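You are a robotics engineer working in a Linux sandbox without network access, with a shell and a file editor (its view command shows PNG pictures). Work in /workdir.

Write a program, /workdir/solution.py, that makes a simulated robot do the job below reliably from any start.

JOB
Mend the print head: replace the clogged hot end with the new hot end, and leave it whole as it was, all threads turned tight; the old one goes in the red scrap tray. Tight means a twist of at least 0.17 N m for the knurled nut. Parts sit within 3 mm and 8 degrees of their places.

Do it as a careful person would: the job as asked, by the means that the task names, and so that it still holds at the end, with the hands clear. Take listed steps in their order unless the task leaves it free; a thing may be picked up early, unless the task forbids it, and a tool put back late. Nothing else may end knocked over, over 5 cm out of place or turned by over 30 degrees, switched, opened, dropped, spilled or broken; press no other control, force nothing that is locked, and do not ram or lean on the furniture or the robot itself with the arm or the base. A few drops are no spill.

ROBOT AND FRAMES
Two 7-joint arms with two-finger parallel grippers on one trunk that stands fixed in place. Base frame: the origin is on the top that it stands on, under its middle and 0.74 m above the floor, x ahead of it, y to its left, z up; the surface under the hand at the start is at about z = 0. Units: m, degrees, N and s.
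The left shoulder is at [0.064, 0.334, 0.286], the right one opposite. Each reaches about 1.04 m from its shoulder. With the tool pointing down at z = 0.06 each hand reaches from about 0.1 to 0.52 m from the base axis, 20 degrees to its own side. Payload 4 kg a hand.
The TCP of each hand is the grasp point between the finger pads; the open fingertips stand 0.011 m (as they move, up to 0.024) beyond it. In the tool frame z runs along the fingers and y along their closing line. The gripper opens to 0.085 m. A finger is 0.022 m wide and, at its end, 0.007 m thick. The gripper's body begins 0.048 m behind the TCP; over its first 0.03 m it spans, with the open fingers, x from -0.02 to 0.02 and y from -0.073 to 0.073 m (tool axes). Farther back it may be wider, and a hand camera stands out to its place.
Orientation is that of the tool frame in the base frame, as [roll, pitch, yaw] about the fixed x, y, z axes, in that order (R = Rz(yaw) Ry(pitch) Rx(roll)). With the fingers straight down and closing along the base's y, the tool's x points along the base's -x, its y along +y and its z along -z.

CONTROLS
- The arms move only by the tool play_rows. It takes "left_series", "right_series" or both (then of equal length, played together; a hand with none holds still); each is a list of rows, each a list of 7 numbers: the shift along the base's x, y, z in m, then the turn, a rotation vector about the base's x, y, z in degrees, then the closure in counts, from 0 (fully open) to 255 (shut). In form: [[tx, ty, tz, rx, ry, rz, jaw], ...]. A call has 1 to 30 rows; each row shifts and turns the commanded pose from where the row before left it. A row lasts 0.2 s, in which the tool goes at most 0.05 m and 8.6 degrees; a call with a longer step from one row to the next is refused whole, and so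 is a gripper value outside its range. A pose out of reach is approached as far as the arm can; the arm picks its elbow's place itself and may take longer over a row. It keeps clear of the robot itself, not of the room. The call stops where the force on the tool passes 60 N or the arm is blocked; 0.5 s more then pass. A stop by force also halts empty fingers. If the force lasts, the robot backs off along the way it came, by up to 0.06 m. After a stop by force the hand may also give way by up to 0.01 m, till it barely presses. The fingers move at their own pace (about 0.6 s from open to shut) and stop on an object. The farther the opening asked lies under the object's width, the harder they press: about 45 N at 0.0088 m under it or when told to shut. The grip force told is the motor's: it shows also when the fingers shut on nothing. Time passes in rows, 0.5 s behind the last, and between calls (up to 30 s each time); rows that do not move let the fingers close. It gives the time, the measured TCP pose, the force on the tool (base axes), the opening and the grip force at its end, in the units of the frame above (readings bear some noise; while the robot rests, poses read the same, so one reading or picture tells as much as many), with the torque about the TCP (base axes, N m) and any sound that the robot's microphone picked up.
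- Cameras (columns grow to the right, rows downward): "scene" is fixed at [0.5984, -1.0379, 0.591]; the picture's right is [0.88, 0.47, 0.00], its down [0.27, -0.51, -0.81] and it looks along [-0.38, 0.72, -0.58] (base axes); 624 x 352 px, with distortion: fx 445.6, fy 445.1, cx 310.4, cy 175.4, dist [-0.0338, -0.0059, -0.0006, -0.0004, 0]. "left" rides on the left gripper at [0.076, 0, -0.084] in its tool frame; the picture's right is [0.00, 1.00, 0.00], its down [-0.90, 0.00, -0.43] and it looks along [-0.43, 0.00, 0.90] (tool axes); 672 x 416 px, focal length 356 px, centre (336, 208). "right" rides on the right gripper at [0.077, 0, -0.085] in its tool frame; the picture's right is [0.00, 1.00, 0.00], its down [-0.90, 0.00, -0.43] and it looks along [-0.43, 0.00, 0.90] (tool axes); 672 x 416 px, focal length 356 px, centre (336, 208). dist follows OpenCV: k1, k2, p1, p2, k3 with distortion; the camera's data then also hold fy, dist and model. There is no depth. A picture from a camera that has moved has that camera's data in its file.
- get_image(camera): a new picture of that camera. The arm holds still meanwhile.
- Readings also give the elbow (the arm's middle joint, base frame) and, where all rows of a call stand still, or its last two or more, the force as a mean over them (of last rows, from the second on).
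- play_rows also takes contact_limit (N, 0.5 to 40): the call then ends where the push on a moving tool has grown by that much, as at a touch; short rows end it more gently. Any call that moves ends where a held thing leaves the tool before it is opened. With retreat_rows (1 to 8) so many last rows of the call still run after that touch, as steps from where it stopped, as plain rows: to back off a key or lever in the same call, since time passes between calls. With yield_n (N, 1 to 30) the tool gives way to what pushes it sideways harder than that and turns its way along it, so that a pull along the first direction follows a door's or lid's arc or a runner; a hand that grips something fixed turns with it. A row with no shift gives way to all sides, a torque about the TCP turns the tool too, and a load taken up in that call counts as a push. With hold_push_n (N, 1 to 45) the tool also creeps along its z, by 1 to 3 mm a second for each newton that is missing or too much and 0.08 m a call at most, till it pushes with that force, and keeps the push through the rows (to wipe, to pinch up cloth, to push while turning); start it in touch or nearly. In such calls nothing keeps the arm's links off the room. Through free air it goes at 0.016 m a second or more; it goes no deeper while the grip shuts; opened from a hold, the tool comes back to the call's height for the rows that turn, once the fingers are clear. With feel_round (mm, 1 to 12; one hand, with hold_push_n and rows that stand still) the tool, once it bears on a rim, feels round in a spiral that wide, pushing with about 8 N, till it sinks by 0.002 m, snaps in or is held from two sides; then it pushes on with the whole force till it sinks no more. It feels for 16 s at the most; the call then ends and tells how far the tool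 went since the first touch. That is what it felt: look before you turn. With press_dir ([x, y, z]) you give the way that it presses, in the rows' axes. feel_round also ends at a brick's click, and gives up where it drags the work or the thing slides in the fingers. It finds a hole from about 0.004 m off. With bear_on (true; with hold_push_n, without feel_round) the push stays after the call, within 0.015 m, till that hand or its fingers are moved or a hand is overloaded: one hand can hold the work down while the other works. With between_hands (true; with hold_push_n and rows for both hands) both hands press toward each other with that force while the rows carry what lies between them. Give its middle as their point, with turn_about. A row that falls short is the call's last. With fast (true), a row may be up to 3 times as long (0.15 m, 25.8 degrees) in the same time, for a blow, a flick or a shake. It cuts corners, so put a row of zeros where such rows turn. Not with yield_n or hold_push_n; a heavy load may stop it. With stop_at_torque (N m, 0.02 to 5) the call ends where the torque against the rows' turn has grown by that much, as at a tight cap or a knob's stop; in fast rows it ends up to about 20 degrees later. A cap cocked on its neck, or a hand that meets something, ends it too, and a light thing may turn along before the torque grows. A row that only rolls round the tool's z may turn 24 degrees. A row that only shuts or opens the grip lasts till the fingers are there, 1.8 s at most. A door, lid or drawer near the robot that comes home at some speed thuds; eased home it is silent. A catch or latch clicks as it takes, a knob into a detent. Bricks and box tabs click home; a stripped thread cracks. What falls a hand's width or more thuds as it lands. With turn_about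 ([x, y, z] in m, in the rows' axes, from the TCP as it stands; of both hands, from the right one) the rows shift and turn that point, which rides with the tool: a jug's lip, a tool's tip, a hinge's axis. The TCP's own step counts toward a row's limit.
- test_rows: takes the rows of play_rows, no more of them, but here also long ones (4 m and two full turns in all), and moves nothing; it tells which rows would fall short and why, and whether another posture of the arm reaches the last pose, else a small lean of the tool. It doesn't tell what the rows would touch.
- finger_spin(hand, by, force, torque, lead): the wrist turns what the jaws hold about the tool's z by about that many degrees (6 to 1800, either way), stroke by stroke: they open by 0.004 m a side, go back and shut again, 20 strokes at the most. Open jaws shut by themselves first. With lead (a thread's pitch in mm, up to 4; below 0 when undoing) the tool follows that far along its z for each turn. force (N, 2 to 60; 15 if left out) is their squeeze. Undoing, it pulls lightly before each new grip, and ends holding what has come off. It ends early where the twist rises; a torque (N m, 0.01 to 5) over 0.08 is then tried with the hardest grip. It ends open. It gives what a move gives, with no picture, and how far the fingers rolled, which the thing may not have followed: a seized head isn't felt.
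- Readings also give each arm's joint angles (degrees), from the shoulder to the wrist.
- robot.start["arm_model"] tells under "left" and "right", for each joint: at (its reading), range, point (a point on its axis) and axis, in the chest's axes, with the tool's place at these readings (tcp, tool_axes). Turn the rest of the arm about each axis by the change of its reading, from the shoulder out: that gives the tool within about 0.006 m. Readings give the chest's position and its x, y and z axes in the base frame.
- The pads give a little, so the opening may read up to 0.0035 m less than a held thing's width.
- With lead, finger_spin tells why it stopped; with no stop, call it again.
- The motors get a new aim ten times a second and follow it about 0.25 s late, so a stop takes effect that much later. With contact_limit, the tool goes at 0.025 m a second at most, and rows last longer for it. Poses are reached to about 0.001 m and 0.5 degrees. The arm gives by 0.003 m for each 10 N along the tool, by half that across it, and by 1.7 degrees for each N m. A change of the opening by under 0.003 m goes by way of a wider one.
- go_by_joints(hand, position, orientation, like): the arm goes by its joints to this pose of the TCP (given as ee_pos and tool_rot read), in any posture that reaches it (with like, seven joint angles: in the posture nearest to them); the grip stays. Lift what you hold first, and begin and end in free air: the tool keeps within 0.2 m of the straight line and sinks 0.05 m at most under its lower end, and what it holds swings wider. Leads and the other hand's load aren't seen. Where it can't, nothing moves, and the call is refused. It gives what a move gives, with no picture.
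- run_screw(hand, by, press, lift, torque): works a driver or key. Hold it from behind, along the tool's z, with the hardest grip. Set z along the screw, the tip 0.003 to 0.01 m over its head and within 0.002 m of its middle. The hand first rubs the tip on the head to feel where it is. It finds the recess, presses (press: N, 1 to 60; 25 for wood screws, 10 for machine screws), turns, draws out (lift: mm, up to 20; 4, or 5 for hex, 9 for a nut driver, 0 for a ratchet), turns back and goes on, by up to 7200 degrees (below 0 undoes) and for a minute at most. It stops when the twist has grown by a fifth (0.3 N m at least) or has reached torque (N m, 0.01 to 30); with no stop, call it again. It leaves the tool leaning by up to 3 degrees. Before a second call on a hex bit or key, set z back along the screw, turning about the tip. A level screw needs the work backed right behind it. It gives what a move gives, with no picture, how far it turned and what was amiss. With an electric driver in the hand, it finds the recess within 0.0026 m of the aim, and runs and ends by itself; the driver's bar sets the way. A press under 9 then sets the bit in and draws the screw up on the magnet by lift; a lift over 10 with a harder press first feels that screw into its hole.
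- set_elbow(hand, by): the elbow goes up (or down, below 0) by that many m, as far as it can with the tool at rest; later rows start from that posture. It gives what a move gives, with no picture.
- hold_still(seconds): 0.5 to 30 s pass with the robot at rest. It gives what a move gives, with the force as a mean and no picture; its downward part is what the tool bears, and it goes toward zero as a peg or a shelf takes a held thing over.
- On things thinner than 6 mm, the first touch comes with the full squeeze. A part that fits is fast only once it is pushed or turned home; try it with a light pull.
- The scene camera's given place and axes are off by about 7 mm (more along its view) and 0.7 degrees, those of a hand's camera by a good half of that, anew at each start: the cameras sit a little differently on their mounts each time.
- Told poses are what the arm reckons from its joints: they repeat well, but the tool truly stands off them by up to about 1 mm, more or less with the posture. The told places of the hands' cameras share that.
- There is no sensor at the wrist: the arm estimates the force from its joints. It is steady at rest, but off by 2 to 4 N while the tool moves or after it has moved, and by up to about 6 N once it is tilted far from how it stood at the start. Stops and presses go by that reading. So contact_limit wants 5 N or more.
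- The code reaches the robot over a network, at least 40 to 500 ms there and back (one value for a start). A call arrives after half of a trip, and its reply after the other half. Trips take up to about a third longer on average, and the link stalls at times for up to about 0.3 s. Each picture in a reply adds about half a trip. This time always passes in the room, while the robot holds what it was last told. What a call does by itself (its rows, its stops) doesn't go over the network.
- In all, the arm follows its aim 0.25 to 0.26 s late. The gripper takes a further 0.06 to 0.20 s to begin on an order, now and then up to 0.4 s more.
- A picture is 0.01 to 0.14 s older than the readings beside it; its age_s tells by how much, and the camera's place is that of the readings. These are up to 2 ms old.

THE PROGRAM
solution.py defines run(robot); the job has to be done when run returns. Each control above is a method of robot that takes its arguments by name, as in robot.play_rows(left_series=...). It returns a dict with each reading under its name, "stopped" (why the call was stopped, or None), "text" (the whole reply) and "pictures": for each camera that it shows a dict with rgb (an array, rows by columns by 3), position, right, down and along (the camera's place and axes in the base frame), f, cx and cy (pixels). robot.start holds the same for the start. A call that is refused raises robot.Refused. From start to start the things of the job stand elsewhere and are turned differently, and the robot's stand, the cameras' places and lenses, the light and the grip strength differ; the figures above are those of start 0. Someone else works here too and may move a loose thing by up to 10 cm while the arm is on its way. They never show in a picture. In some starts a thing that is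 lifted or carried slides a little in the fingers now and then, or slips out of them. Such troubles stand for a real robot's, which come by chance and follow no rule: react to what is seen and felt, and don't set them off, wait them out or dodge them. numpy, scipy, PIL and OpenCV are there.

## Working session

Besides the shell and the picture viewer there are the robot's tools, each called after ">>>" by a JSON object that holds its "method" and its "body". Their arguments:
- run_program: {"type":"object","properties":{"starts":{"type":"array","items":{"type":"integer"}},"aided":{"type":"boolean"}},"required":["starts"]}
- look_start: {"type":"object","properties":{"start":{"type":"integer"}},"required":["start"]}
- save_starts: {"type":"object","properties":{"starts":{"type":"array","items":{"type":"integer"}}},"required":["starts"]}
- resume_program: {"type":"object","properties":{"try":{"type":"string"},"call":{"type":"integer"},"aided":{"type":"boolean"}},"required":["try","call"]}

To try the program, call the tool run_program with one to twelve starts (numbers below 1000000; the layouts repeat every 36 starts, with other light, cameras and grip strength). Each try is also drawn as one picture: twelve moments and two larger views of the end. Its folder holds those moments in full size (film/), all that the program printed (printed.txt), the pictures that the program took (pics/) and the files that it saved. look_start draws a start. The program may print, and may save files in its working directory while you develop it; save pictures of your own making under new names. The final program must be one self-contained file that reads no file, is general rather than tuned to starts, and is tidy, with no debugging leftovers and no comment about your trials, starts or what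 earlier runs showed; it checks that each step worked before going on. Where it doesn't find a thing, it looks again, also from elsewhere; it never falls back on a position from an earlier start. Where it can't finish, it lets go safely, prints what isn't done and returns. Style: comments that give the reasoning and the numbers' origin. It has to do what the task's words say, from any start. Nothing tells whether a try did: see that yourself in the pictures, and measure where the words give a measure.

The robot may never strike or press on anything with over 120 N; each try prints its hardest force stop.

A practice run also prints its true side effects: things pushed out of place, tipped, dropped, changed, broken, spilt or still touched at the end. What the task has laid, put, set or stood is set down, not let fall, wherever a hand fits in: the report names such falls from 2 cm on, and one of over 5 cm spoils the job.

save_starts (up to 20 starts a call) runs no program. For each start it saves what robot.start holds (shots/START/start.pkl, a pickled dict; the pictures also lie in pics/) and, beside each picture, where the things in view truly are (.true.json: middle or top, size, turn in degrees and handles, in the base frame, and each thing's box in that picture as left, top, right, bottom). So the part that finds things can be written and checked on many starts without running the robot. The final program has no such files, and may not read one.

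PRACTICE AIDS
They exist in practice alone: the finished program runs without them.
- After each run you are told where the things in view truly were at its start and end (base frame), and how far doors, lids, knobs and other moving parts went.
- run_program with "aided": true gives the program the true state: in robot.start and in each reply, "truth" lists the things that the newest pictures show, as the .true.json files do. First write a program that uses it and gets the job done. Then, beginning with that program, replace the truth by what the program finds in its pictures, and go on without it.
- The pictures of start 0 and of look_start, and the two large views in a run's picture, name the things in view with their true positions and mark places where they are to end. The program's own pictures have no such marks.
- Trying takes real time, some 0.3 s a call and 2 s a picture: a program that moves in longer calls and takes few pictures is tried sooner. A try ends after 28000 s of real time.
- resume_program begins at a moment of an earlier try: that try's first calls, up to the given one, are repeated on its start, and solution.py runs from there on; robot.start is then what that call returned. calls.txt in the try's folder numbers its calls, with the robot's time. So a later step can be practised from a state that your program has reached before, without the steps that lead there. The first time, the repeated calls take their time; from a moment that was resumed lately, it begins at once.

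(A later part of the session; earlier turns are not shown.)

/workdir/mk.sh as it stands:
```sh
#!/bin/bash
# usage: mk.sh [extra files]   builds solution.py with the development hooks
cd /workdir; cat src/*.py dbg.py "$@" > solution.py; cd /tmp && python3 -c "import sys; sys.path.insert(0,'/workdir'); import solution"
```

```bash
cd /workdir && cat src/60_handler.py src/70_job.py
```

```text
# ---------------------------------------------------------------------------
# Picking up, carrying and putting down
# ---------------------------------------------------------------------------

class Goal:
    """Poses in which a part may be put down, their costs, the arms that may do it, and
    whether the grip has to be square: upright and in the part's middle."""

    def __init__(self, poses, costs, arms, square=False):
        self.poses, self.costs = poses[np.isfinite(costs)], costs[np.isfinite(costs)]
        self.arms, self.square = arms, square


class Handler:
    def __init__(self, arms, room, mover, finder):
        self.arms, self.room, self.mover, self.finder = arms, room, mover, finder

    def holder(self, part):
        return next((arm for arm in self.arms if arm.part is part), None)

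    def account_for(self, part):
        if part.pose is None and not self.holder(part):
            self.finder.search(part)

    def efforts(self, arm, part, poses, grips):
        return self.room.effort(arm, poses[:, None] @ grips, part.opening, part)

    def stopover(self, part, goal, attitudes=(UPRIGHT,)):
        """The places on the table from which a part can be taken on to a goal, where it is upright."""
        spots, crowding = self.room.spots(part, attitudes)
        grips, onward = part.grips(UPRIGHT, [0] if goal.square else LEANS), np.full(len(spots), np.inf)
        for arm in goal.arms:
            give = (self.efforts(arm, part, goal.poses, grips) + goal.costs[:, None]).min(axis=0, initial=np.inf)
            take = self.efforts(arm, part, spots, grips[np.isfinite(give)])
            onward = np.c_[onward, take + give[np.isfinite(give)]].min(axis=1)
        return Goal(spots, onward + crowding + 4 * apart(spots, self.room.head), self.arms)

    def stages(self, part, goal):
        """The goal, then ever longer ways to it: by a change of grip or arm on the table, by two of
        them, and for a fallen part by tipping it flat or standing it on its edge first."""
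        yield goal
        for _ in range(2):
            goal = self.stopover(part, goal)
            yield goal
        if part.is_hot_end:
            spots, crowding = self.room.spots(part, TIPPING)
            yield Goal(raised(spots, 3 * MM), crowding + 4 * apart(spots, self.room.head), self.arms)
        else:
            yield self.stopover(part, goal, ON_EDGE)

    def bring(self, part, goal):
        """Carries a part until one hand holds it and can put it at the goal: (arm, pose there)."""
        for _ in range(6):
            to_choose_grip, to_choose_place = itertools.tee(self.stages(part, goal))
            arm = self.holder(part) or self.fetch(part, to_choose_grip)
            self.finder.measure_hold(arm)
            stage, pose = self.choose_place(arm, to_choose_place)
            if stage is goal:
                return arm, pose
            self.set_down(arm, pose)
        raise Trouble(f'no fitting grip on the {part.name} came about')

    def first_leg(self, part, pose, stages):
        """(arm, grip, stage, pose there) for the first carry of a part that lies in this pose, or None."""
        takes = []
        slides = [0] if part.shape is NUT else [0, 0.01, -0.01]
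        for arm, slide, lean in itertools.product(self.arms, slides, LEANS):
            # A part on its edge is also taken as it has to be held once it is upright.
            for attitude in [pose, UPRIGHT] if tilt(pose) > 45 else [pose]:
                grips = part.grips(attitude, [lean], slide)
                efforts = self.room.effort(arm, pose @ grips, part.opening, part) + 150 * abs(slide)
                takes += [(effort, arm, grip, lean or slide) for effort, grip in zip(efforts, grips) if effort < np.inf]
        for stage in stages if takes else ():
            legs = []
            for effort, arm, grip, askew in takes:
                if arm in stage.arms and len(stage.poses) and not (stage.square and askew):
                    costs = effort + stage.costs + self.room.effort(arm, stage.poses @ grip, part.opening, part)
                    legs.append((-costs.min(), arm, grip, stage, stage.poses[costs.argmin()]))
            if any(np.isfinite(leg[0]) for leg in legs):
                return best_first(legs)[0][1:]
        return None

    def keep_free(self, part, goal):
        """Thinks a part's way to its goal through, so that nothing is laid where it needs room."""
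        pose, stage, stages = part.pose, None, self.stages(part, goal)
        for _ in range(3):
            stages, these = itertools.tee(stages)
            leg = stage is not goal and self.first_leg(part, pose, these)
            if not leg:
                return
            _, grip, stage, there = leg
            balls = np.vstack([hand_balls(part.opening), part.balls(inverse(grip))])
            for tool in (pose @ grip, there @ grip):
                self.room.kept_free = np.vstack([self.room.kept_free, np.c_[apply(tool, balls[:, :3]), balls[:, 3]]])
            pose = there

    def places_near(self, arm):
        """Bare table for the held part: upright, or failing that as it hangs from the fingers."""
        for attitude in (UPRIGHT, downward(0) @ arm.hold):
            spots, crowding = self.room.spots(arm.part, [attitude])
            # Reckoned 3 mm high, in case it has slid up and the fingertips would stand lower.
            yield Goal(raised(spots, 3 * MM), crowding + 5 * apart(spots, arm.pose), [arm])

    def choose_place(self, arm, stages=()):
        """(stage, pose) for the first of the stages that the held part can be taken to, or else for the table."""
        for stage in itertools.chain(stages, self.places_near(arm)):
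            if arm in stage.arms and len(stage.poses) and (not stage.square or arm.part.held_square(arm.hold)):
                tools = stage.poses @ inverse(arm.hold)
                costs = stage.costs + self.room.effort(arm, tools, arm.part.opening)
                costs += angle_between(tools, arm.pose) / 300
                if np.isfinite(costs.min()):
                    return stage, stage.poses[costs.argmin()]
        raise Trouble(f'there is no place for the {arm.part.name} as it is held')

    def fetch(self, part, stages):
        """Picks a part up, after a fresh look at it, and returns the arm that has it."""
        self.account_for(part)
        planned, leg = part.pose, self.first_leg(part, part.pose, stages)
        if not leg:
            self.draw_out(part)
            raise part.lost('lay where no hand could take it')
        arm, grip, _, _ = leg
        self.finder.check(arm, part, planned @ grip)
        if apart(planned, part.pose) > 0.01 or np.isinf(self.room.effort(arm, part.pose @ grip, part.opening, part)):
            raise Trouble(f'the {part.name} has moved')
        self.straddle(arm, part, part.pose @ grip)
        arm.open_to(0)
        if abs(arm.opening - np.ptp(part.shape.corners @ grip[:3, 1])) > 0.004:    # the pads give by up to 3.5 mm
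            self.let_go(arm, part)
            raise part.lost('was missed by the fingers')
        self.lift(arm, part, inverse(grip))
        return arm

    def way_to_open(self, part):
        """The slide over the table, never toward anything near, after which a part is easiest to take."""
        room = self.room
        slides = np.array([shift(*step) for radius in (0.02, 0.04, 0.06) for step in circle(radius)])
        poses, blocks = slides @ part.pose, room.blocks(part) + room.posts()
        gaps = clearances(blocks, np.linspace(part.pose, poses, 5), part.balls(UPRIGHT)).min(axis=0)
        efforts = np.hstack([self.efforts(arm, part, poses, part.grips(part.pose)) for arm in self.arms])
        costs = efforts.min(axis=1, initial=10) - 50 * gaps[-1].clip(max=0.04) + 10 * apart(poses, room.head)
        costs += 20 * np.any(np.diff(gaps.clip(max=0.005), axis=0) < 0, axis=0) + 20 * (gaps[2] <= 0)
        costs += 10 * (room.bare.margin(apply(poses, part.middle[None]))[:, 0] < 0.01)
        return slides[costs.argmin()]

    def draw_out(self, part):
        """Slides a part that no grip reaches toward open table, under the shut fingertips."""
        arm = self.mover.nearer_arm(part.pose[:3, 3])
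        self.finder.check(arm, part, arm.pose)
        slide, middle = self.way_to_open(part), apply(part.pose, part.middle)
        to_top = apply(part.pose, part.shape.corners)[:, 2].max() - middle[2]
        tools = np.array([shift(*middle + UP * to_top) @ downward(heading, lean) @ shift(z=-tip_reach(0))
                          for heading in range(0, 360, 30) for lean in LEANS])
        costs = np.array([self.room.effort(arm, np.array([tools, slide @ tools]), 0, part).sum(axis=0)
                          for arm in self.arms])
        if np.isinf(costs.min()):
            raise part.lost('is out of reach')
        arm, tool = self.arms[costs.min(axis=1).argmin()], tools[costs.min(axis=0).argmin()]
        arm.open_to(0)
        self.mover.travel(arm, raised(tool, 0.015), tool)
        self.lower(arm, raised(tool, -to_top), 0.8 * MM)
        pressed = raised(arm.pose, -2 * MM)    # 7 N
        arm.play(paced(line, [arm.pose, pressed, slide @ pressed], 3 * MM), contact_limit=20)
        arm.move(raised(arm.pose, 0.03), 0.008)

    def headroom(self, part, pose):
        """How far a part, or the open fingers, must rise from there to be clear of it and the studs."""
        heights = apply(pose, part.shape.corners)[:, 2]
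        top = STUD_TIP_Z * MM if apart(pose, self.room.head) < 0.06 else 0
        return max(top, heights.max()) - heights.min() + 0.004

    def straddle(self, arm, part, tool):
        """Lowers the open fingers on both sides of a part."""
        above = raised(tool, self.headroom(part, part.pose))
        arm.set_jaw(part.opening)
        self.mover.travel(arm, above, tool)
        arm.settle(above)
        if arm.move(tool, 4 * MM, contact_limit=TOUCH + 2) and arm.pose[2, 3] > tool[2, 3] + 2 * MM:
            arm.move(above)
            raise part.lost('does not let the fingers down beside it')
        arm.settle(tool)

    def lift(self, arm, part, hold):
        rise = self.headroom(part, part.pose) + 0.002
        arm.part, arm.gripped, arm.hold, part.pose = part, hold, hold, None
        free = self.way_out(arm)
        if arm.play(paced(line, [arm.pose, free, raised(free, rise)], 4 * MM), contact_limit=15):
            part.pose = arm.pose @ hold
            self.let_go(arm, part)
            raise Trouble(f'the {part.name} is caught')

    def way_out(self, arm):
        """Where the hand goes first with a part: a little aside, if it lies under the carriage plate's edge."""
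        if (arm.pose @ arm.hold)[2, 3] > 0.026:
            return raised(arm.pose, 2 * MM)
        steps = np.vstack([(0, 0)] + [circle(radius * MM, corners=12) for radius in (5, 10, 20)])
        tools = np.array([shift(*step, 2 * MM) for step in steps]) @ arm.pose
        return tools[clearances(self.room.blocks(), tools, arm.balls()).min(axis=0).clip(max=4 * MM).argmax()]

    def let_go(self, arm, part):
        """Opens, draws the fingers back along themselves, so that neither hooks under the part, and rises."""
        arm.part = None
        arm.open_to(max(part.opening, min(arm.opening + 0.008, WIDE_OPEN)))
        back = arm.pose @ shift(z=-0.012)
        arm.play(paced(line, [arm.pose, back, raised(back, self.headroom(part, part.pose) - 0.006)], 0.008))

    def set_down(self, arm, pose, floor=0.0, last_look=None):
        """Lowers the held part until it is felt to stand, and lets go."""
        part, tool = arm.part, pose @ inverse(arm.hold)
        self.mover.travel(arm, raised(tool, 0.025), tool)
        view = self.finder.measure_hold(arm)
        if last_look:
            last_look(view)
        tool = raised(arm.pose, floor - apply(arm.pose @ arm.hold, part.shape.corners)[:, 2].min())
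        early = all(self.lower(arm, tool) > 6 * MM for _ in range(2))
        part.pose = lying(part.shape, pose, apply(arm.pose @ arm.hold, (part.shape.low + part.shape.high) / 2), floor)
        self.let_go(arm, part)
        if early:
            self.room.uneven.append(pose)
            raise part.lost('came to stand on something')
        if abs(wrap(tilt(pose), 90)) > 10:
            raise part.lost('was tipped and has to be looked for')

    def set_aside(self, arm):
        self.set_down(arm, self.choose_place(arm)[1])

    def lower(self, arm, tool, step=3 * MM):
        """Goes down to a touch at about this pose, and tells how far above it the hand stopped.

        A stop comes 0.25 s late and each mm beyond a touch adds 3 N, so the end is taken slowly.
        """
        if not arm.move(raised(tool, 3 * MM), step, contact_limit=TOUCH):
            arm.move(raised(arm.pose, -0.009), 0.8 * MM, contact_limit=TOUCH)
        return arm.pose[2, 3] - tool[2, 3]


# ---------------------------------------------------------------------------
# The job
# ---------------------------------------------------------------------------

PITCH = 0.8                # mm: the studs are M5
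THREAD_START = 5 * MM      # a nut's collar is unthreaded, so it drops on to this far above its seat
SNUG, TIGHT = 0.25, 0.36   # N m; twice the 0.17 asked for, as the twist is only estimated
FORK_HEIGHT = 9 * MM       # a hot end first meets its seat this far above it


class Job:
    def __init__(self, robot):
        self.robot = robot
        self.arms = [Arm(robot, 'left'), Arm(robot, 'right')]
        self.room = Room(self.arms)
        self.mover = Mover(self.arms, self.room)
        self.finder = Finder(self.room, self.mover)
        self.handler = Handler(self.arms, self.room, self.mover, self.finder)
        self.worker = None    # the arm that works on the head
        for arm in self.arms:
            view = View(robot.start['pictures'][arm.name], arm)
            arm.mount = rough_mount([view])
            calibrate(arm, [view])

    def steps(self):
        """(what, method, arguments...) in the leaflet's order. Each can be begun again after trouble."""
        room = self.room
        stack = [room.guard, room.fan, room.clamp]
        return ([('find the things', self.survey), ('measure the head', self.measure_head),
                 ('find ways for the hot ends', self.plan_ahead)]
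                + [(f'take off the {part.name}', self.take_off, part) for part in room.nuts + stack]
                + [('see how the hot end lies', self.find_old), ('scrap the clogged hot end', self.scrap_old)]
                + [(f'fit the {part.name}', self.fit, part) for part in [room.new] + stack[::-1]]
                + [(f'screw on the {nut.name}', self.screw_on, nut) for nut in room.nuts]
                + [(f'tighten the {nut.name}', self.tighten, nut) for nut in room.nuts]
                + [('look it all over', self.inspect)])

    def survey(self):
        """Finds the head, the leaflet, bare table, the tray and the new hot end from high up."""
        room = self.room
        scene = View(self.robot.start['pictures']['scene'])
        in_scene = find_heads([scene])[:2]
        # Failing the scene camera, the hands look round between the trunk and where they began.
        hands = np.array([self.robot.start[f'{arm.name}_ee_pos'] for arm in self.arms])
        views = self.find_head(in_scene + [shift(*0.6 * place) for place in (hands.mean(axis=0), *hands)])
        # The scene camera's told place is off by centimetres at the table; the head shows by how much.
        if in_scene and apart(room.head, in_scene[0]) < 0.08:
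            scene.told = shift(*(room.head - in_scene[0])[:3, 3]) @ scene.told
        likeness, leaflet = find_leaflet(views + [scene], room.head[:3, 3])
        if likeness < 1:
            raise Trouble('the leaflet, which the hands must avoid, was not found')
        room.leaflet = leaflet
        room.bare = BareTable(views, room.head, room.posts(self.worker))
        self.finder.find_tray(itertools.chain([views], self.finder.wide_views(room.head)))
        found = self.finder.glimpses(room.new, views, STANDING)
        room.new.last_seen = room.head
        if found and found[0][0] > 0.5:
            room.new.pose = room.new.plainest(found[0][1])
        self.handler.account_for(room.new)

    def find_head(self, guesses):
        """Looks round over each guess until it has views from right over the head, and returns them."""
        for _ in range(len(guesses) + 2):
            guess = guesses.pop(0)
            self.share_work(guess)
            views = self.mover.look_round(guess[:3, 3])
            self.worker.mount = rough_mount(views)
            calibrate(self.worker, views)
            heads = find_heads(views)[:1]
            if heads and apart(heads[0], guess) < 0.1 and self.mover.nearer_arm(heads[0][:3, 3]) is self.worker:
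                self.room.set_head(calibrate(self.worker, views, heads[0]))
                self.share_work(self.room.head)
                return views
            guesses = heads + guesses + [guess]
        raise Trouble('the print head was not found')

    def share_work(self, head):
        """The arm that is at ease over the head works on it; the other swings out if it is in the way."""
        self.worker = self.mover.nearer_arm(head[:3, 3])
        for arm in self.arms:
            if arm is not self.worker and apart(arm.rest_pose(), head) < 0.4:
                arm.rest_azimuth, arm.resting = np.copysign(80, arm.shoulder[1]), False

    def views_of_head(self):
        """Three close views from all round: errors of the mount then stand apart from the head's place."""
        arm, middle = self.worker, apply(self.room.head, UP * 0.06)
        return [self.mover.look_at(arm, middle, downward(bearing(middle - arm.shoulder) + twist), backs=(0.08, 0.12))
                for twist in arm.nearest_first((-110, 0, 110))]

    def measure_head(self):
        views = self.views_of_head()
        for _ in range(2):
            self.room.set_head(calibrate(self.worker, views, self.room.head))
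        if min(view.support(HEAD, self.room.head, view.fingers) for view in views) < 0.45:
            self.survey()
            raise Trouble('the close views of the head do not agree')
        self.room.set_head(min((self.room.head @ turn(z=yaw) for yaw in (0, 180)),
                               key=lambda head: nozzle_brightness(views, head)))

    def seat_goal(self, part):
        return Goal(part.seat[None], np.zeros(1), [self.worker], square=True)

    def tray_goal(self):
        poses = self.room.tray @ np.array([lying(OLD_HOT_END, attitude, place, TRAY_FLOOR) for attitude in STANDING
                                           for place in itertools.product((0, -0.015, 0.015), repeat=2)])
        margins = self.room.margin_in_tray(poses)
        return Goal(poses, np.where(margins > 0.006, -50 * margins, np.inf), self.arms)

    def plan_ahead(self):
        """Little of the table is in reach of both arms, and the hot ends change hands there."""
        room = self.room
        for part in room.parts[:-2]:    # the head will be open by then
            part.pose = None
        self.handler.keep_free(room.old, self.tray_goal())
        self.handler.keep_free(room.new, self.seat_goal(room.new))
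        room.set_head(room.head)

    def take_off(self, part):
        """Takes a part off the head and lays it where it is easy to take up again."""
        self.handler.account_for(part)
        if part.on_stud():
            self.unscrew(part)
        self.handler.set_down(*self.handler.bring(part, self.handler.stopover(part, self.seat_goal(part))))

    def straddle_nut(self, nut, twist):
        """Strokes are about 150 degrees long, so the wrist begins wound the other way."""
        axis = nut.seat[:3, 3]
        tool = shift(*axis) @ downward(bearing(axis - self.worker.shoulder) + twist)
        self.handler.straddle(self.worker, nut, at_height(tool, (nut.pose @ nut.grips(UPRIGHT, [0])[0])[2, 3]))

    def unscrew(self, nut):
        """Ends with the nut in the hand. Its six turns take three calls."""
        arm = self.worker
        self.straddle_nut(nut, -20)
        for _ in range(4):
            arm.spin(by=-1800, force=30, lead=-PITCH)
            if 'come off' in arm.stopped:
                arm.set_jaw(0)
                return self.handler.lift(arm, nut, inverse(nut.grips(UPRIGHT, [0])[0]))
        self.handler.let_go(arm, nut)
        self.finder.check(arm, nut, arm.pose)
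        raise Trouble(f'the {nut.name} has not come off')

    def find_old(self):
        """The bared old hot end shows beyond doubt which way round the new one has to lie."""
        room, arm, old = self.room, self.worker, self.room.old
        view = self.mover.look_at(arm, apply(old.seat, old.middle), arm.pose, old, (0.09, 0.13))
        sighting = Sighting(room, old, [view])
        old.pose = old.seat = room.new.seat = max((old.seat @ turn(z=yaw) for yaw in (0, 180)),
                                                  key=lambda seat: sighting.fitted(seat, [1, 1, 0, 0, 0, 1])[0])

    def scrap_old(self):
        room, old = self.room, self.room.old
        arm, pose = self.handler.bring(old, self.tray_goal())

        def tray_is_there(view):
            self.finder.check_tray(view)
            if room.margin_in_tray(pose) < 0.003 or arm.pose is not view.tool:
                raise Trouble('the tray has moved')

        self.handler.set_down(arm, pose, TRAY_FLOOR, tray_is_there)
        self.check_scrapped(arm)

    def check_scrapped(self, arm):
        self.finder.check_tray(self.finder.check(arm, self.room.old, arm.pose))
        if self.room.margin_in_tray(self.room.old.pose) < -0.002:
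            raise self.room.old.lost('is not in the tray')

    def insert(self, part, pose):
        """Lowers a part to this pose in the head and keeps hold of it.

        The studs' chamfers take up 1.4 mm. If it stands on something all the same, it is
        lifted, measured again and tried in a ring round the aim.
        """
        arm, _ = self.handler.bring(part, self.seat_goal(part))
        clear = self.handler.headroom(part, pose)
        meets = FORK_HEIGHT if part is self.room.new else STUD_TIP_Z * MM - pose[2, 3]
        self.mover.travel(arm, raised(pose @ inverse(arm.hold), clear + 0.006))
        for offset in [(0, 0), (0, 0), *circle(1 * MM, corners=6)]:
            self.finder.measure_hold(arm)
            if not part.held_square(arm.hold):
                break
            tool = pose @ shift(*offset) @ inverse(arm.hold)
            if not arm.home_in(raised(tool, meets + 1 * MM)) and self.handler.lower(arm, tool, 1.5 * MM) < 3 * MM:
                part.pose = pose
                return
            arm.move(at_height(arm.pose, max(arm.pose[2, 3], tool[2, 3] + meets) + 0.007), 4 * MM)
        # A new grip from the table is a fresh start.
        self.handler.set_aside(arm)
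        raise Trouble(f'the {part.name} did not go in')

    def fit(self, part):
        self.handler.account_for(part)
        if not part.seated():
            self.insert(part, part.seat)
            self.handler.let_go(self.worker, part)
        self.finder.check(self.worker, part, self.worker.pose)
        if not part.seated():
            raise part.lost('does not sit in its place')

    def screw_on(self, nut):
        arm = self.worker
        self.handler.account_for(nut)
        if nut.on_stud():
            self.straddle_nut(nut, 120)
        else:
            self.insert(nut, raised(nut.seat, THREAD_START))
            arm.part = None    # the stud has it between the strokes
        for _ in range(4):
            resisted = arm.spin(by=1800, lead=PITCH, torque=SNUG)
            if resisted or arm.pose[2, 3] - tip_reach(nut.width) < nut.seat[2, 3] + 1 * MM:
                break
        nut.pose = nut.seat
        self.handler.let_go(arm, nut)
        self.finder.check(arm, nut, arm.pose)
        if not nut.seated():
            if resisted and nut.on_stud():    # it has started crooked
                self.unscrew(nut)
            raise Trouble(f'the {nut.name} is not down on the guard')

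    def tighten(self, nut):
        """Tight is what twice in a row meets the full twist, the second time within 30 degrees."""
        arm = self.worker
        self.handler.account_for(nut)
        self.straddle_nut(nut, 90)
        tight = all(arm.spin(by=by, lead=PITCH, torque=TIGHT) for by in (720, 30))
        self.handler.let_go(arm, nut)
        if not tight:
            raise Trouble(f'the {nut.name} is not tight yet')

    def inspect(self):
        room, views = self.room, self.views_of_head()
        for part in room.nuts + [room.guard]:
            likeness, part.pose = Sighting(room, part, views).fitted(part.pose, [1, 1, 1, 2, 2, 2])
            if likeness < RECOGNISED or not part.seated():
                raise Trouble(f'the {part.name} does not sit in its place')

    def attempt(self, action, *arguments):
        for _ in range(9):
            try:
                return action(*arguments)
            except Trouble as trouble:
                print(f'Trying again: {trouble}.')
        return action(*arguments)

    def withdraw(self):
        """Puts down whatever is still held and takes both hands out of the way."""
        for arm in sorted(self.arms, key=lambda arm: arm.resting):
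            if arm.part:
                self.handler.set_aside(arm)
            self.mover.rest(arm)


def run(robot):
    job = Job(robot)
    steps = job.steps()
    try:
        while steps:
            job.attempt(*steps[0][1:])
            steps.pop(0)
        print('The print head is mended and the clogged hot end is in the scrap tray.')
    except (Trouble, robot.Refused) as trouble:
        print(f'Given up: {trouble}. Not done: {"; ".join(step[0] for step in steps)}.')
    try:
        job.attempt(job.withdraw)
    except (Trouble, robot.Refused) as trouble:
        print(f'The hands are not clear: {trouble}.')
```

```bash
cd /workdir && ./mk.sh && tail -3 solution.py
```

```text
    except SystemExit: pass
    except Exception: log(traceback.format_exc()); raise
    log('END call', SPY.n, 't %.0f' % SPY.t, 'cpu %.0f' % time.process_time())
```

>>> {"method": "run_program", "body": {"starts": [39,48,77,75,88,104,111,38,44,84,100,80], "aided": true}}

```text
start 39: the program ran to its end; ended at 1292 s after 554 calls; force stops 0; side effects: none; picture: runs/023_start39/film.png
truly, at the start (base frame, m): hot end middle [0.163, -0.293, 0.008], turned -6.0 degrees; hot end clamp middle [0.262, -0.279, 0.047], turned -45.0 degrees; head fan middle [0.262, -0.279, 0.065], turned -45.0 degrees; fan guard middle [0.262, -0.279, 0.077], turned -45.0 degrees; knurled nut middle [0.29, -0.279, 0.089], turned -45.0 degrees; knurled nut middle [0.233, -0.279, 0.089], turned -45.0 degrees; clogged hot end middle [0.256, -0.284, 0.044], turned -45.0 degrees; red scrap tray top [0.495, -0.512, 0.004], turned -45.0 degrees; print head leaflet middle [0.442, -0.144, 0.133], turned -61.0 degrees; scrap tray middle [0.495, -0.512, 0.011], turned -45.0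 degrees
truly, at the end (base frame, m): hot end middle [0.259, -0.281, 0.044], turned -45.0 degrees; hot end clamp middle [0.262, -0.28, 0.047], turned -45.0 degrees; head fan middle [0.262, -0.279, 0.066], turned -45.0 degrees; fan guard middle [0.207, -0.184, 0.018], turned -45.0 degrees; knurled nut middle [0.117, -0.171, 0.007], turned 42.0 degrees; knurled nut middle [0.208, -0.117, 0.007], turned -95.0 degrees; clogged hot end middle [0.496, -0.514, 0.012], turned -45.0 degrees; red scrap tray top [0.495, -0.512, 0.004], turned -45.0 degrees; print head leaflet middle [0.442, -0.144, 0.133], turned -61.0 degrees
Trying again: the fan guard slipped out of the left hand.
Trying again: the fan guard does not let the fingers down beside it.
Trying again: the left arm was stopped: stopped in row 2 (left hand): the arm was blocked; the commanded pose is now the measured one.
Trying again: the left arm was stopped: stopped in row 5 (left hand): the arm was blocked (upper arm on something outside); the commanded pose is now the measured one.
Trying again: the left arm was stopped: stopped in row 5 (left hand): the arm was blocked (upper arm on something outside); the commanded pose is now the measured one.
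Trying again: the left arm was stopped: stopped in row 5 (left hand): the arm was blocked (upper arm on something outside); the commanded pose is now the measured one.
Trying again: the left arm was stopped: stopped in row 5 (left hand): the arm was blocked (upper arm on something outside); the commanded pose is now the measured one.
Trying again: the left arm was stopped: stopped in row 5 (left hand): the arm was blocked (upper arm on something outside); the commanded pose is now the measured one.
Trying again: the left arm was stopped: stopped in row 5 (left hand): the arm was blocked (upper arm on something outside); the commanded pose is now the measured one.
Given up: the left arm was stopped: stopped in row 5 (left hand): the arm was blocked (upper arm on something outside); the commanded pose is now the measured one. Not done: fit the fan guard; screw on the first nut; screw on the second nut; tighten the first nut; tighten the second nut; look it all over.

start 48: the program ran to its end; ended at 1429 s after 516 calls; force stops 0; side effects: none; picture: runs/023_start48/film.png
truly, at the start (base frame, m): hot end middle [0.258, -0.053, 0.008], turned -19.0 degrees; hot end clamp middle [0.188, -0.082, 0.047], turned -90.0 degrees; head fan middle [0.188, -0.082, 0.065], turned -90.0 degrees; fan guard middle [0.188, -0.082, 0.077], turned -90.0 degrees; knurled nut middle [0.208, -0.102, 0.089], turned -90.0 degrees; knurled nut middle [0.168, -0.062, 0.089], turned -90.0 degrees; clogged hot end middle [0.18, -0.082, 0.044], turned -90.0 degrees; red scrap tray top [0.08, -0.183, 0.004], turned -116.0 degrees; print head leaflet middle [0.482, -0.01, 0.133], turned -83.0 degrees
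truly, at the end (base frame, m): hot end middle [0.184, -0.082, 0.044], turned -90.0 degrees; hot end clamp middle [0.188, -0.082, 0.047], turned -90.0 degrees; head fan middle [0.188, -0.083, 0.065], turned -90.0 degrees; fan guard middle [0.189, -0.082, 0.077], turned -90.0 degrees; knurled nut middle [0.208, -0.102, 0.089], turned 138.0 degrees; knurled nut middle [0.168, -0.062, 0.089], turned 165.0 degrees; clogged hot end middle [0.08, -0.183, 0.012], turned -101.0 degrees; red scrap tray top [0.08, -0.183, 0.004], turned -116.0 degrees; print head leaflet middle [0.482, -0.01, 0.133], turned -83.0 degrees
The print head is mended and the clogged hot end is in the scrap tray.

start 77: the program ran to its end; ended at 1615 s after 550 calls; force stops 0; side effects: none; picture: runs/023_start77/film.png
truly, at the start (base frame, m): hot end middle [0.373, -0.294, 0.008], turned 106.0 degrees; hot end clamp middle [0.262, -0.279, 0.047], turned -45.0 degrees; head fan middle [0.262, -0.279, 0.065], turned -45.0 degrees; fan guard middle [0.262, -0.279, 0.077], turned -45.0 degrees; knurled nut middle [0.29, -0.279, 0.089], turned -45.0 degrees; knurled nut middle [0.233, -0.279, 0.089], turned -45.0 degrees; clogged hot end middle [0.256, -0.284, 0.044], turned -45.0 degrees; red scrap tray top [0.495, -0.512, 0.004], turned -45.0 degrees; print head leaflet middle [0.494, -0.103, 0.133], turned -32.0 degrees; scrap tray middle [0.495, -0.512, 0.011], turned -45.0 degrees
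truly, at the end (base frame, m): hot end middle [0.259, -0.282, 0.044], turned -45.0 degrees; hot end clamp middle [0.261, -0.279, 0.047], turned -45.0 degrees; head fan middle [0.262, -0.279, 0.065], turned -45.0 degrees; fan guard middle [0.262, -0.279, 0.077], turned -45.0 degrees; knurled nut middle [0.29, -0.279, 0.089], turned 24.0 degrees; knurled nut middle [0.233, -0.279, 0.089], turned -126.0 degrees; clogged hot end middle [0.496, -0.513, 0.012], turned -45.0 degrees; red scrap tray top [0.495, -0.512, 0.004], turned -45.0 degrees; print head leaflet middle [0.494, -0.103, 0.133], turned -32.0 degrees
The print head is mended and the clogged hot end is in the scrap tray.

start 75: the program ran to its end; ended at 1683 s after 619 calls; force stops 0; side effects: none; picture: runs/023_start75/film.png
truly, at the start (base frame, m): hot end middle [0.163, -0.293, 0.008], turned -6.0 degrees; hot end clamp middle [0.262, -0.279, 0.047], turned -45.0 degrees; head fan middle [0.262, -0.279, 0.065], turned -45.0 degrees; fan guard middle [0.262, -0.279, 0.077], turned -45.0 degrees; knurled nut middle [0.29, -0.279, 0.089], turned -45.0 degrees; knurled nut middle [0.233, -0.279, 0.089], turned -45.0 degrees; clogged hot end middle [0.256, -0.284, 0.044], turned -45.0 degrees; red scrap tray top [0.495, -0.512, 0.004], turned -45.0 degrees; print head leaflet middle [0.442, -0.144, 0.133], turned -61.0 degrees; scrap tray middle [0.495, -0.512, 0.011], turned -45.0 degrees
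truly, at the end (base frame, m): hot end middle [0.259, -0.281, 0.044], turned -45.0 degrees; hot end clamp middle [0.262, -0.279, 0.047], turned -45.0 degrees; head fan middle [0.262, -0.279, 0.065], turned -45.0 degrees; fan guard middle [0.262, -0.279, 0.077], turned -45.0 degrees; knurled nut middle [0.29, -0.279, 0.089], turned -154.0 degrees; knurled nut middle [0.233, -0.279, 0.089], turned -17.0 degrees; clogged hot end middle [0.497, -0.514, 0.012], turned -30.0 degrees; red scrap tray top [0.495, -0.512, 0.004], turned -45.0 degrees; print head leaflet middle [0.442, -0.144, 0.133], turned -61.0 degrees
Trying again: the first nut slipped out of the left hand.
The print head is mended and the clogged hot end is in the scrap tray.

start 88: the program ran to its end; ended at 1668 s after 677 calls; force stops 0; side effects: none; picture: runs/023_start88/film.png
truly, at the start (base frame, m): hot end middle [0.172, -0.3, 0.008], turned -71.0 degrees; hot end clamp middle [0.262, -0.279, 0.047], turned -45.0 degrees; head fan middle [0.262, -0.279, 0.065], turned -45.0 degrees; fan guard middle [0.262, -0.279, 0.077], turned -45.0 degrees; knurled nut middle [0.29, -0.279, 0.089], turned -45.0 degrees; knurled nut middle [0.233, -0.279, 0.089], turned -45.0 degrees; clogged hot end middle [0.256, -0.284, 0.044], turned -45.0 degrees; red scrap tray top [0.414, -0.313, 0.004], turned 38.0 degrees; print head leaflet middle [0.493, -0.084, 0.133], turned -40.0 degrees; scrap tray middle [0.414, -0.313, 0.011], turned 38.0 degrees
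truly, at the end (base frame, m): hot end middle [0.259, -0.281, 0.044], turned -45.0 degrees; hot end clamp middle [0.262, -0.279, 0.047], turned -45.0 degrees; head fan middle [0.261, -0.279, 0.065], turned -44.0 degrees; fan guard middle [0.262, -0.279, 0.077], turned -45.0 degrees; knurled nut middle [0.29, -0.279, 0.089], turned -144.0 degrees; knurled nut middle [0.233, -0.279, 0.089], turned -117.0 degrees; clogged hot end middle [0.405, -0.302, 0.012], turned -7.0 degrees; red scrap tray top [0.414, -0.313, 0.004], turned 38.0 degrees; print head leaflet middle [0.493, -0.084, 0.133], turned -40.0 degrees
Trying again: the new hot end is not where it was.
Trying again: the new hot end slipped out of the left hand.
Trying again: the new hot end lay where no hand could take it.
The print head is mended and the clogged hot end is in the scrap tray.

start 104: the program ran to its end; ended at 1524 s after 577 calls; force stops 0; side effects: none; picture: runs/023_start104/film.png
truly, at the start (base frame, m): hot end middle [0.167, -0.419, 0.008], turned -28.0 degrees; hot end clamp middle [0.262, -0.279, 0.047], turned -45.0 degrees; head fan middle [0.262, -0.279, 0.065], turned -45.0 degrees; fan guard middle [0.262, -0.279, 0.077], turned -45.0 degrees; knurled nut middle [0.29, -0.279, 0.089], turned -45.0 degrees; knurled nut middle [0.233, -0.279, 0.089], turned -45.0 degrees; clogged hot end middle [0.256, -0.284, 0.044], turned -45.0 degrees; red scrap tray top [0.386, -0.539, 0.004], turned 57.0 degrees; print head leaflet middle [0.487, -0.149, 0.133], turned -46.0 degrees; scrap tray middle [0.386, -0.539, 0.011], turned 57.0 degrees
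truly, at the end (base frame, m): hot end middle [0.259, -0.282, 0.044], turned -45.0 degrees; hot end clamp middle [0.261, -0.278, 0.047], turned -45.0 degrees; head fan middle [0.262, -0.279, 0.065], turned -45.0 degrees; fan guard middle [0.262, -0.279, 0.077], turned -45.0 degrees; knurled nut middle [0.29, -0.279, 0.089], turned -143.0 degrees; knurled nut middle [0.233, -0.279, 0.089], turned -118.0 degrees; clogged hot end middle [0.389, -0.539, 0.012], turned 57.0 degrees; red scrap tray top [0.386, -0.539, 0.004], turned 57.0 degrees; print head leaflet middle [0.487, -0.149, 0.133], turned -46.0 degrees
The print head is mended and the clogged hot end is in the scrap tray.

start 111: the program ran to its end; ended at 830 s after 306 calls; force stops 0; side effects: none; picture: runs/023_start111/film.png
truly, at the start (base frame, m): hot end middle [0.163, -0.293, 0.008], turned -6.0 degrees; hot end clamp middle [0.262, -0.279, 0.047], turned -45.0 degrees; head fan middle [0.262, -0.279, 0.065], turned -45.0 degrees; fan guard middle [0.262, -0.279, 0.077], turned -45.0 degrees; knurled nut middle [0.29, -0.279, 0.089], turned -45.0 degrees; knurled nut middle [0.233, -0.279, 0.089], turned -45.0 degrees; clogged hot end middle [0.256, -0.284, 0.044], turned -45.0 degrees; red scrap tray top [0.495, -0.512, 0.004], turned -45.0 degrees; print head leaflet middle [0.442, -0.144, 0.133], turned -61.0 degrees; scrap tray middle [0.495, -0.512, 0.011], turned -45.0 degrees
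truly, at the end (base frame, m): hot end middle [0.163, -0.293, 0.008], turned -6.0 degrees; hot end clamp middle [0.028, -0.206, 0.011], turned -120.0 degrees; head fan middle [0.19, 0.009, 0.008], turned 0.0 degrees; fan guard middle [0.065, -0.117, 0.005], turned -30.0 degrees; knurled nut middle [0.19, -0.063, 0.007], turned 69.0 degrees; knurled nut middle [0.227, -0.117, 0.007], turned -82.0 degrees; clogged hot end middle [0.136, -0.116, 0.008], turned -30.0 degrees; red scrap tray top [0.495, -0.512, 0.004], turned -45.0 degrees; print head leaflet middle [0.442, -0.144, 0.133], turned -61.0 degrees; red tape gun middle [-0.177, 0.13, 0.029], turned 55.0 degrees
Trying again: the right hand cannot get to [ 0.136 -0.073  0.118].
Trying again: the right hand cannot get to [ 0.136 -0.073  0.118].
Trying again: the right hand cannot get to [ 0.136 -0.073  0.118].
Trying again: the right hand cannot get to [ 0.136 -0.073  0.118].
Trying again: the right hand cannot get to [ 0.136 -0.069  0.053].
Trying again: the right hand cannot get to [ 0.137 -0.102  0.074].
Trying again: the right hand cannot get to [ 0.505 -0.505  0.062].
Trying again: the right hand cannot get to [ 0.503 -0.504  0.062].
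Trying again: the right hand cannot get to [ 0.5   -0.503  0.062].
Given up: the right hand cannot get to [ 0.507 -0.508  0.062]. Not done: scrap the clogged hot end; fit the new hot end; fit the clamp; fit the fan; fit the fan guard; screw on the first nut; screw on the second nut; tighten the first nut; tighten the second nut; look it all over.
Trying again: the right hand cannot get to [ 0.124 -0.694  0.34 ].
Trying again: the right hand cannot get to [ 0.124 -0.694  0.34 ].
Trying again: the right hand cannot get to [ 0.124 -0.694  0.34 ].
Trying again: the right hand cannot get to [ 0.124 -0.694  0.34 ].
Trying again: the right hand cannot get to [ 0.124 -0.694  0.34 ].
Trying again: the right hand cannot get to [ 0.124 -0.694  0.34 ].
Trying again: the right hand cannot get to [ 0.124 -0.694  0.34 ].
Trying again: the right hand cannot get to [ 0.124 -0.694  0.34 ].
Trying again: the right hand cannot get to [ 0.124 -0.694  0.34 ].
The hands are not clear: the right hand cannot get to [ 0.124 -0.694  0.34 ].

start 38: the program ran to its end; ended at 1668 s after 598 calls; force stops 0; side effects: none; picture: runs/023_start38/film.png
truly, at the start (base frame, m): hot end middle [0.433, -0.424, 0.008], turned 162.0 degrees; hot end clamp middle [0.262, -0.279, 0.047], turned -45.0 degrees; head fan middle [0.262, -0.279, 0.065], turned -45.0 degrees; fan guard middle [0.262, -0.279, 0.077], turned -45.0 degrees; knurled nut middle [0.29, -0.279, 0.089], turned -45.0 degrees; knurled nut middle [0.233, -0.279, 0.089], turned -45.0 degrees; clogged hot end middle [0.256, -0.284, 0.044], turned -45.0 degrees; red scrap tray top [0.277, -0.469, 0.004], turned 125.0 degrees; print head leaflet middle [0.369, -0.065, 0.133], turned -52.0 degrees; scrap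 tray middle [0.277, -0.469, 0.011], turned 125.0 degrees
truly, at the end (base frame, m): hot end middle [0.259, -0.282, 0.044], turned -45.0 degrees; hot end clamp middle [0.261, -0.279, 0.047], turned -45.0 degrees; head fan middle [0.262, -0.279, 0.065], turned -45.0 degrees; fan guard middle [0.262, -0.279, 0.077], turned -45.0 degrees; knurled nut middle [0.29, -0.279, 0.089], turned -145.0 degrees; knurled nut middle [0.233, -0.279, 0.089], turned -99.0 degrees; clogged hot end middle [0.279, -0.471, 0.012], turned -70.0 degrees; red scrap tray top [0.277, -0.469, 0.004], turned 125.0 degrees; print head leaflet middle [0.369, -0.065, 0.133], turned -52.0 degrees; scrap tray middle [0.277, -0.469, 0.011], turned 125.0 degrees
The print head is mended and the clogged hot end is in the scrap tray.

start 44: the program did not end by itself; ended at 1222 s after 509 calls; force stops 0; side effects: none; picture: runs/023_start44/film.png
truly, at the start (base frame, m): hot end middle [0.206, -0.328, 0.008], turned -80.0 degrees; hot end clamp middle [0.262, -0.279, 0.047], turned -45.0 degrees; head fan middle [0.262, -0.279, 0.065], turned -45.0 degrees; fan guard middle [0.262, -0.279, 0.077], turned -45.0 degrees; knurled nut middle [0.29, -0.279, 0.089], turned -45.0 degrees; knurled nut middle [0.233, -0.279, 0.089], turned -45.0 degrees; clogged hot end middle [0.256, -0.284, 0.044], turned -45.0 degrees; red scrap tray top [0.362, -0.506, 0.004], turned 11.0 degrees; print head leaflet middle [0.509, -0.098, 0.133], turned -49.0 degrees; scrap tray middle [0.362, -0.506, 0.011], turned 11.0 degrees
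truly, at the end (base frame, m): hot end middle [0.259, -0.281, 0.044], turned -45.0 degrees; hot end clamp middle [0.261, -0.279, 0.047], turned -45.0 degrees; head fan middle [0.262, -0.279, 0.066], turned -45.0 degrees; fan guard middle [0.304, -0.209, 0.012], turned -77.0 degrees; knurled nut middle [0.334, -0.189, 0.007], turned 69.0 degrees; knurled nut middle [0.263, -0.17, 0.007], turned -93.0 degrees; clogged hot end middle [0.366, -0.509, 0.012], turned -19.0 degrees; red scrap tray top [0.362, -0.506, 0.004], turned 11.0 degrees; print head leaflet middle [0.509, -0.098, 0.133], turned -49.0 degrees; scrap tray middle [0.362, -0.506, 0.011], turned 11.0 degrees
Trying again: the new hot end did not go in.
Trying again: the fan guard slipped out of the left hand.

start 84: the program ran to its end; ended at 1670 s after 806 calls; force stops 0; side effects: none; picture: runs/023_start84/film.png
truly, at the start (base frame, m): hot end middle [0.258, -0.053, 0.008], turned -19.0 degrees; hot end clamp middle [0.188, -0.082, 0.047], turned -90.0 degrees; head fan middle [0.188, -0.082, 0.065], turned -90.0 degrees; fan guard middle [0.188, -0.082, 0.077], turned -90.0 degrees; knurled nut middle [0.208, -0.102, 0.089], turned -90.0 degrees; knurled nut middle [0.168, -0.062, 0.089], turned -90.0 degrees; clogged hot end middle [0.18, -0.082, 0.044], turned -90.0 degrees; red scrap tray top [0.08, -0.183, 0.004], turned -116.0 degrees; print head leaflet middle [0.482, -0.01, 0.133], turned -83.0 degrees
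truly, at the end (base frame, m): hot end middle [0.184, -0.082, 0.044], turned -90.0 degrees; hot end clamp middle [0.188, -0.082, 0.047], turned -90.0 degrees; head fan middle [0.353, -0.352, 0.008], turned -90.0 degrees; fan guard middle [0.278, -0.226, 0.005], turned -90.0 degrees; knurled nut middle [0.278, 0.026, 0.007], turned -149.0 degrees; knurled nut middle [0.332, -0.083, 0.007], turned 44.0 degrees; clogged hot end middle [0.079, -0.184, 0.012], turned -101.0 degrees; red scrap tray top [0.08, -0.183, 0.004], turned -116.0 degrees; print head leaflet middle [0.482, -0.01, 0.133], turned -83.0 degrees
Trying again: the fan is not where it was.
Trying again: the fan lay where no hand could take it.
Trying again: the fan lay where no hand could take it.
Trying again: the fan lay where no hand could take it.
Trying again: the fan lay where no hand could take it.
Trying again: the fan lay where no hand could take it.
Trying again: the fan lay where no hand could take it.
Trying again: the fan lay where no hand could take it.
Trying again: the fan lay where no hand could take it.
Given up: the fan lay where no hand could take it. Not done: fit the fan; fit the fan guard; screw on the first nut; screw on the second nut; tighten the first nut; tighten the second nut; look it all over.

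start 100: the program ran to its end; ended at 1639 s after 609 calls; force stops 0; side effects: none; picture: runs/023_start100/film.png
truly, at the start (base frame, m): hot end middle [0.06, -0.215, 0.008], turned -119.0 degrees; hot end clamp middle [0.191, -0.208, 0.047], turned -45.0 degrees; head fan middle [0.191, -0.208, 0.065], turned -45.0 degrees; fan guard middle [0.191, -0.208, 0.077], turned -45.0 degrees; knurled nut middle [0.219, -0.208, 0.089], turned -45.0 degrees; knurled nut middle [0.163, -0.208, 0.089], turned -45.0 degrees; clogged hot end middle [0.185, -0.214, 0.044], turned -45.0 degrees; red scrap tray top [0.303, -0.428, 0.004], turned 151.0 degrees; print head leaflet middle [0.355, -0.079, 0.133], turned -30.0 degrees; scrap tray middle [0.303, -0.428, 0.011], turned 151.0 degrees
truly, at the end (base frame, m): hot end middle [0.188, -0.212, 0.044], turned -45.0 degrees; hot end clamp middle [0.191, -0.208, 0.047], turned -45.0 degrees; head fan middle [0.191, -0.208, 0.065], turned -45.0 degrees; fan guard middle [0.191, -0.209, 0.077], turned -45.0 degrees; knurled nut middle [0.219, -0.208, 0.089], turned -121.0 degrees; knurled nut middle [0.163, -0.208, 0.089], turned -122.0 degrees; clogged hot end middle [0.305, -0.428, 0.012], turned -59.0 degrees; red scrap tray top [0.303, -0.428, 0.004], turned 151.0 degrees; print head leaflet middle [0.355, -0.079, 0.133], turned -30.0 degrees
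Trying again: the fan did not go in.
The print head is mended and the clogged hot end is in the scrap tray.

start 80: the program ran to its end; ended at 1543 s after 575 calls; force stops 0; side effects: none; picture: runs/023_start80/film.png
truly, at the start (base frame, m): hot end middle [0.206, -0.328, 0.008], turned -80.0 degrees; hot end clamp middle [0.262, -0.279, 0.047], turned -45.0 degrees; head fan middle [0.262, -0.279, 0.065], turned -45.0 degrees; fan guard middle [0.262, -0.279, 0.077], turned -45.0 degrees; knurled nut middle [0.29, -0.279, 0.089], turned -45.0 degrees; knurled nut middle [0.233, -0.279, 0.089], turned -45.0 degrees; clogged hot end middle [0.256, -0.284, 0.044], turned -45.0 degrees; red scrap tray top [0.362, -0.506, 0.004], turned 11.0 degrees; print head leaflet middle [0.509, -0.098, 0.133], turned -49.0 degrees; scrap tray middle [0.362, -0.506, 0.011], turned 11.0 degrees
truly, at the end (base frame, m): hot end middle [0.259, -0.282, 0.044], turned -45.0 degrees; hot end clamp middle [0.262, -0.279, 0.047], turned -45.0 degrees; head fan middle [0.262, -0.279, 0.065], turned -45.0 degrees; fan guard middle [0.261, -0.278, 0.077], turned -45.0 degrees; knurled nut middle [0.29, -0.279, 0.089], turned -136.0 degrees; knurled nut middle [0.233, -0.279, 0.089], turned -115.0 degrees; clogged hot end middle [0.364, -0.509, 0.012], turned -19.0 degrees; red scrap tray top [0.362, -0.506, 0.004], turned 11.0 degrees; print head leaflet middle [0.509, -0.098, 0.133], turned -49.0 degrees
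The print head is mended and the clogged hot end is in the scrap tray.
```

```bash
cd /workdir && tail -30 runs/023_start44/log.txt | cut -c1-260; cat runs/023_start44/printed.txt | tail; ls runs/023_start44 | head -30 | tr '\n' ' '
```

```text
    lower short 0.1 off [-0.5 -0.7]
      tracked p44 like 0.90 (ov 0.95 sup 0.85) moved [-0.2 -0.8  0. ] 0.0 deg
    check clamp [262.6, -278.9, 36.2] y-45.0 t0.0 | seat [0.4, -0.7, 0.0] y-0.0 t0.0
STEP 12 fit fan call 412 t 1076 cpu 37
    grip fan left [-78.06   0.46   0.02  -0.     0.   -71.94] to [262.7, -278.1, 58.2] y-45.0 t0.0 cpu 0.1
      tracked p45 like 0.90 (ov 0.91 sup 0.90) moved [ 0.1 -0.1  0. ] 0.2 deg
    label [0.98, 0.24, 0.46, 0.23]
    check fan [154.8, -116.9, 0.0] y-60.2 t0.0 | seat [-190.3, 37.8, -58.2] y-15.2 t0.0
    shut #434 0.05 40.7
    lift fan w 0.05 [0.0, -0.0, 24.15] lean 0.0 roll -0.0
    hold fan [0.57, -0.01, 24.36] lean -0.2 roll 0.0
    place [262.7, -278.1, 58.2] y-45.0 t0.0 1 cpu 0.0
    hold fan [0.53, -0.01, 24.39] lean -0.2 roll 0.0
    homed False [ 0.  -0.2  0. ]
      #446 t1128 play_rows stopped in row 11 (left hand): touch [0.2633, -0.2781, 0.0819] w 0.05 F [0.0, 1.0, 1.8] T [-0.02, 0.1, 0.07]
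    lower short -0.7 off [ 0.1 -0.5]
      tracked p48 like 0.90 (ov 0.91 sup 0.90) moved [-0.2 -0.9 -0. ] 0.3 deg
    label [0.97, 0.25, 0.46, 0.24]
    check fan [262.6, -279.0, 58.2] y-44.6 t0.0 | seat [0.5, -0.8, -0.0] y0.3 t0.0
STEP 13 fit fan guard call 453 t 1137 cpu 38
    grip fan guard left [-66.66   0.47   0.02  -0.    -0.     6.66] to [262.7, -278.1, 73.2] y-45.0 t0.0 cpu 0.1
      tracked p49 like 0.95 (ov 0.95 sup 0.96) moved [-0.2  0.7 -0. ] 0.1 deg
    check fan guard [245.1, -98.2, -0.0] y-59.9 t0.0 | seat [-139.6, 114.8, -73.2] y-14.9 t0.0
    shut #475 0.05 40.0
    lift fan guard w 0.05 [-0.0, -0.0, 23.11] lean 0.0 roll 0.0
    hold fan guard [-0.32, 0.01, 22.67] lean 0.6 roll -0.0
    place [262.7, -278.1, 73.2] y-45.0 t0.0 1 cpu 0.0
      #480 t1174 play_rows stopped in row 14 (left hand): the held thing left the tool; the commanded pose is now the measured one [0.2609, -0.2219, 0.1116] w 0.0 F [0.5, 1.1, 1.3] T [-0.08, 0.26, 0.14]
PRINT Trying again: the fan guard slipped out of the left hand.
    examine p57 fan guard True 0.91 [305, -209, 12] y-77 t162 TRUE [304, -209, 12] y-77.0 t163 cpu 3.6
Trying again: the new hot end did not go in.
Trying again: the fan guard slipped out of the left hand.
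calls.txt film film.png job00.pkl job01.pkl job02.pkl job03.pkl job04.pkl job05.pkl job06.pkl job07.pkl job08.pkl job09.pkl job10.pkl job11.pkl job12.pkl job13.pkl log.txt p001.pkl p002.pkl p003.pkl p004.pkl p005.pkl p006.pkl p007.pkl p008.pkl p009.pkl p010.pkl p011.pkl p012.pkl 
```

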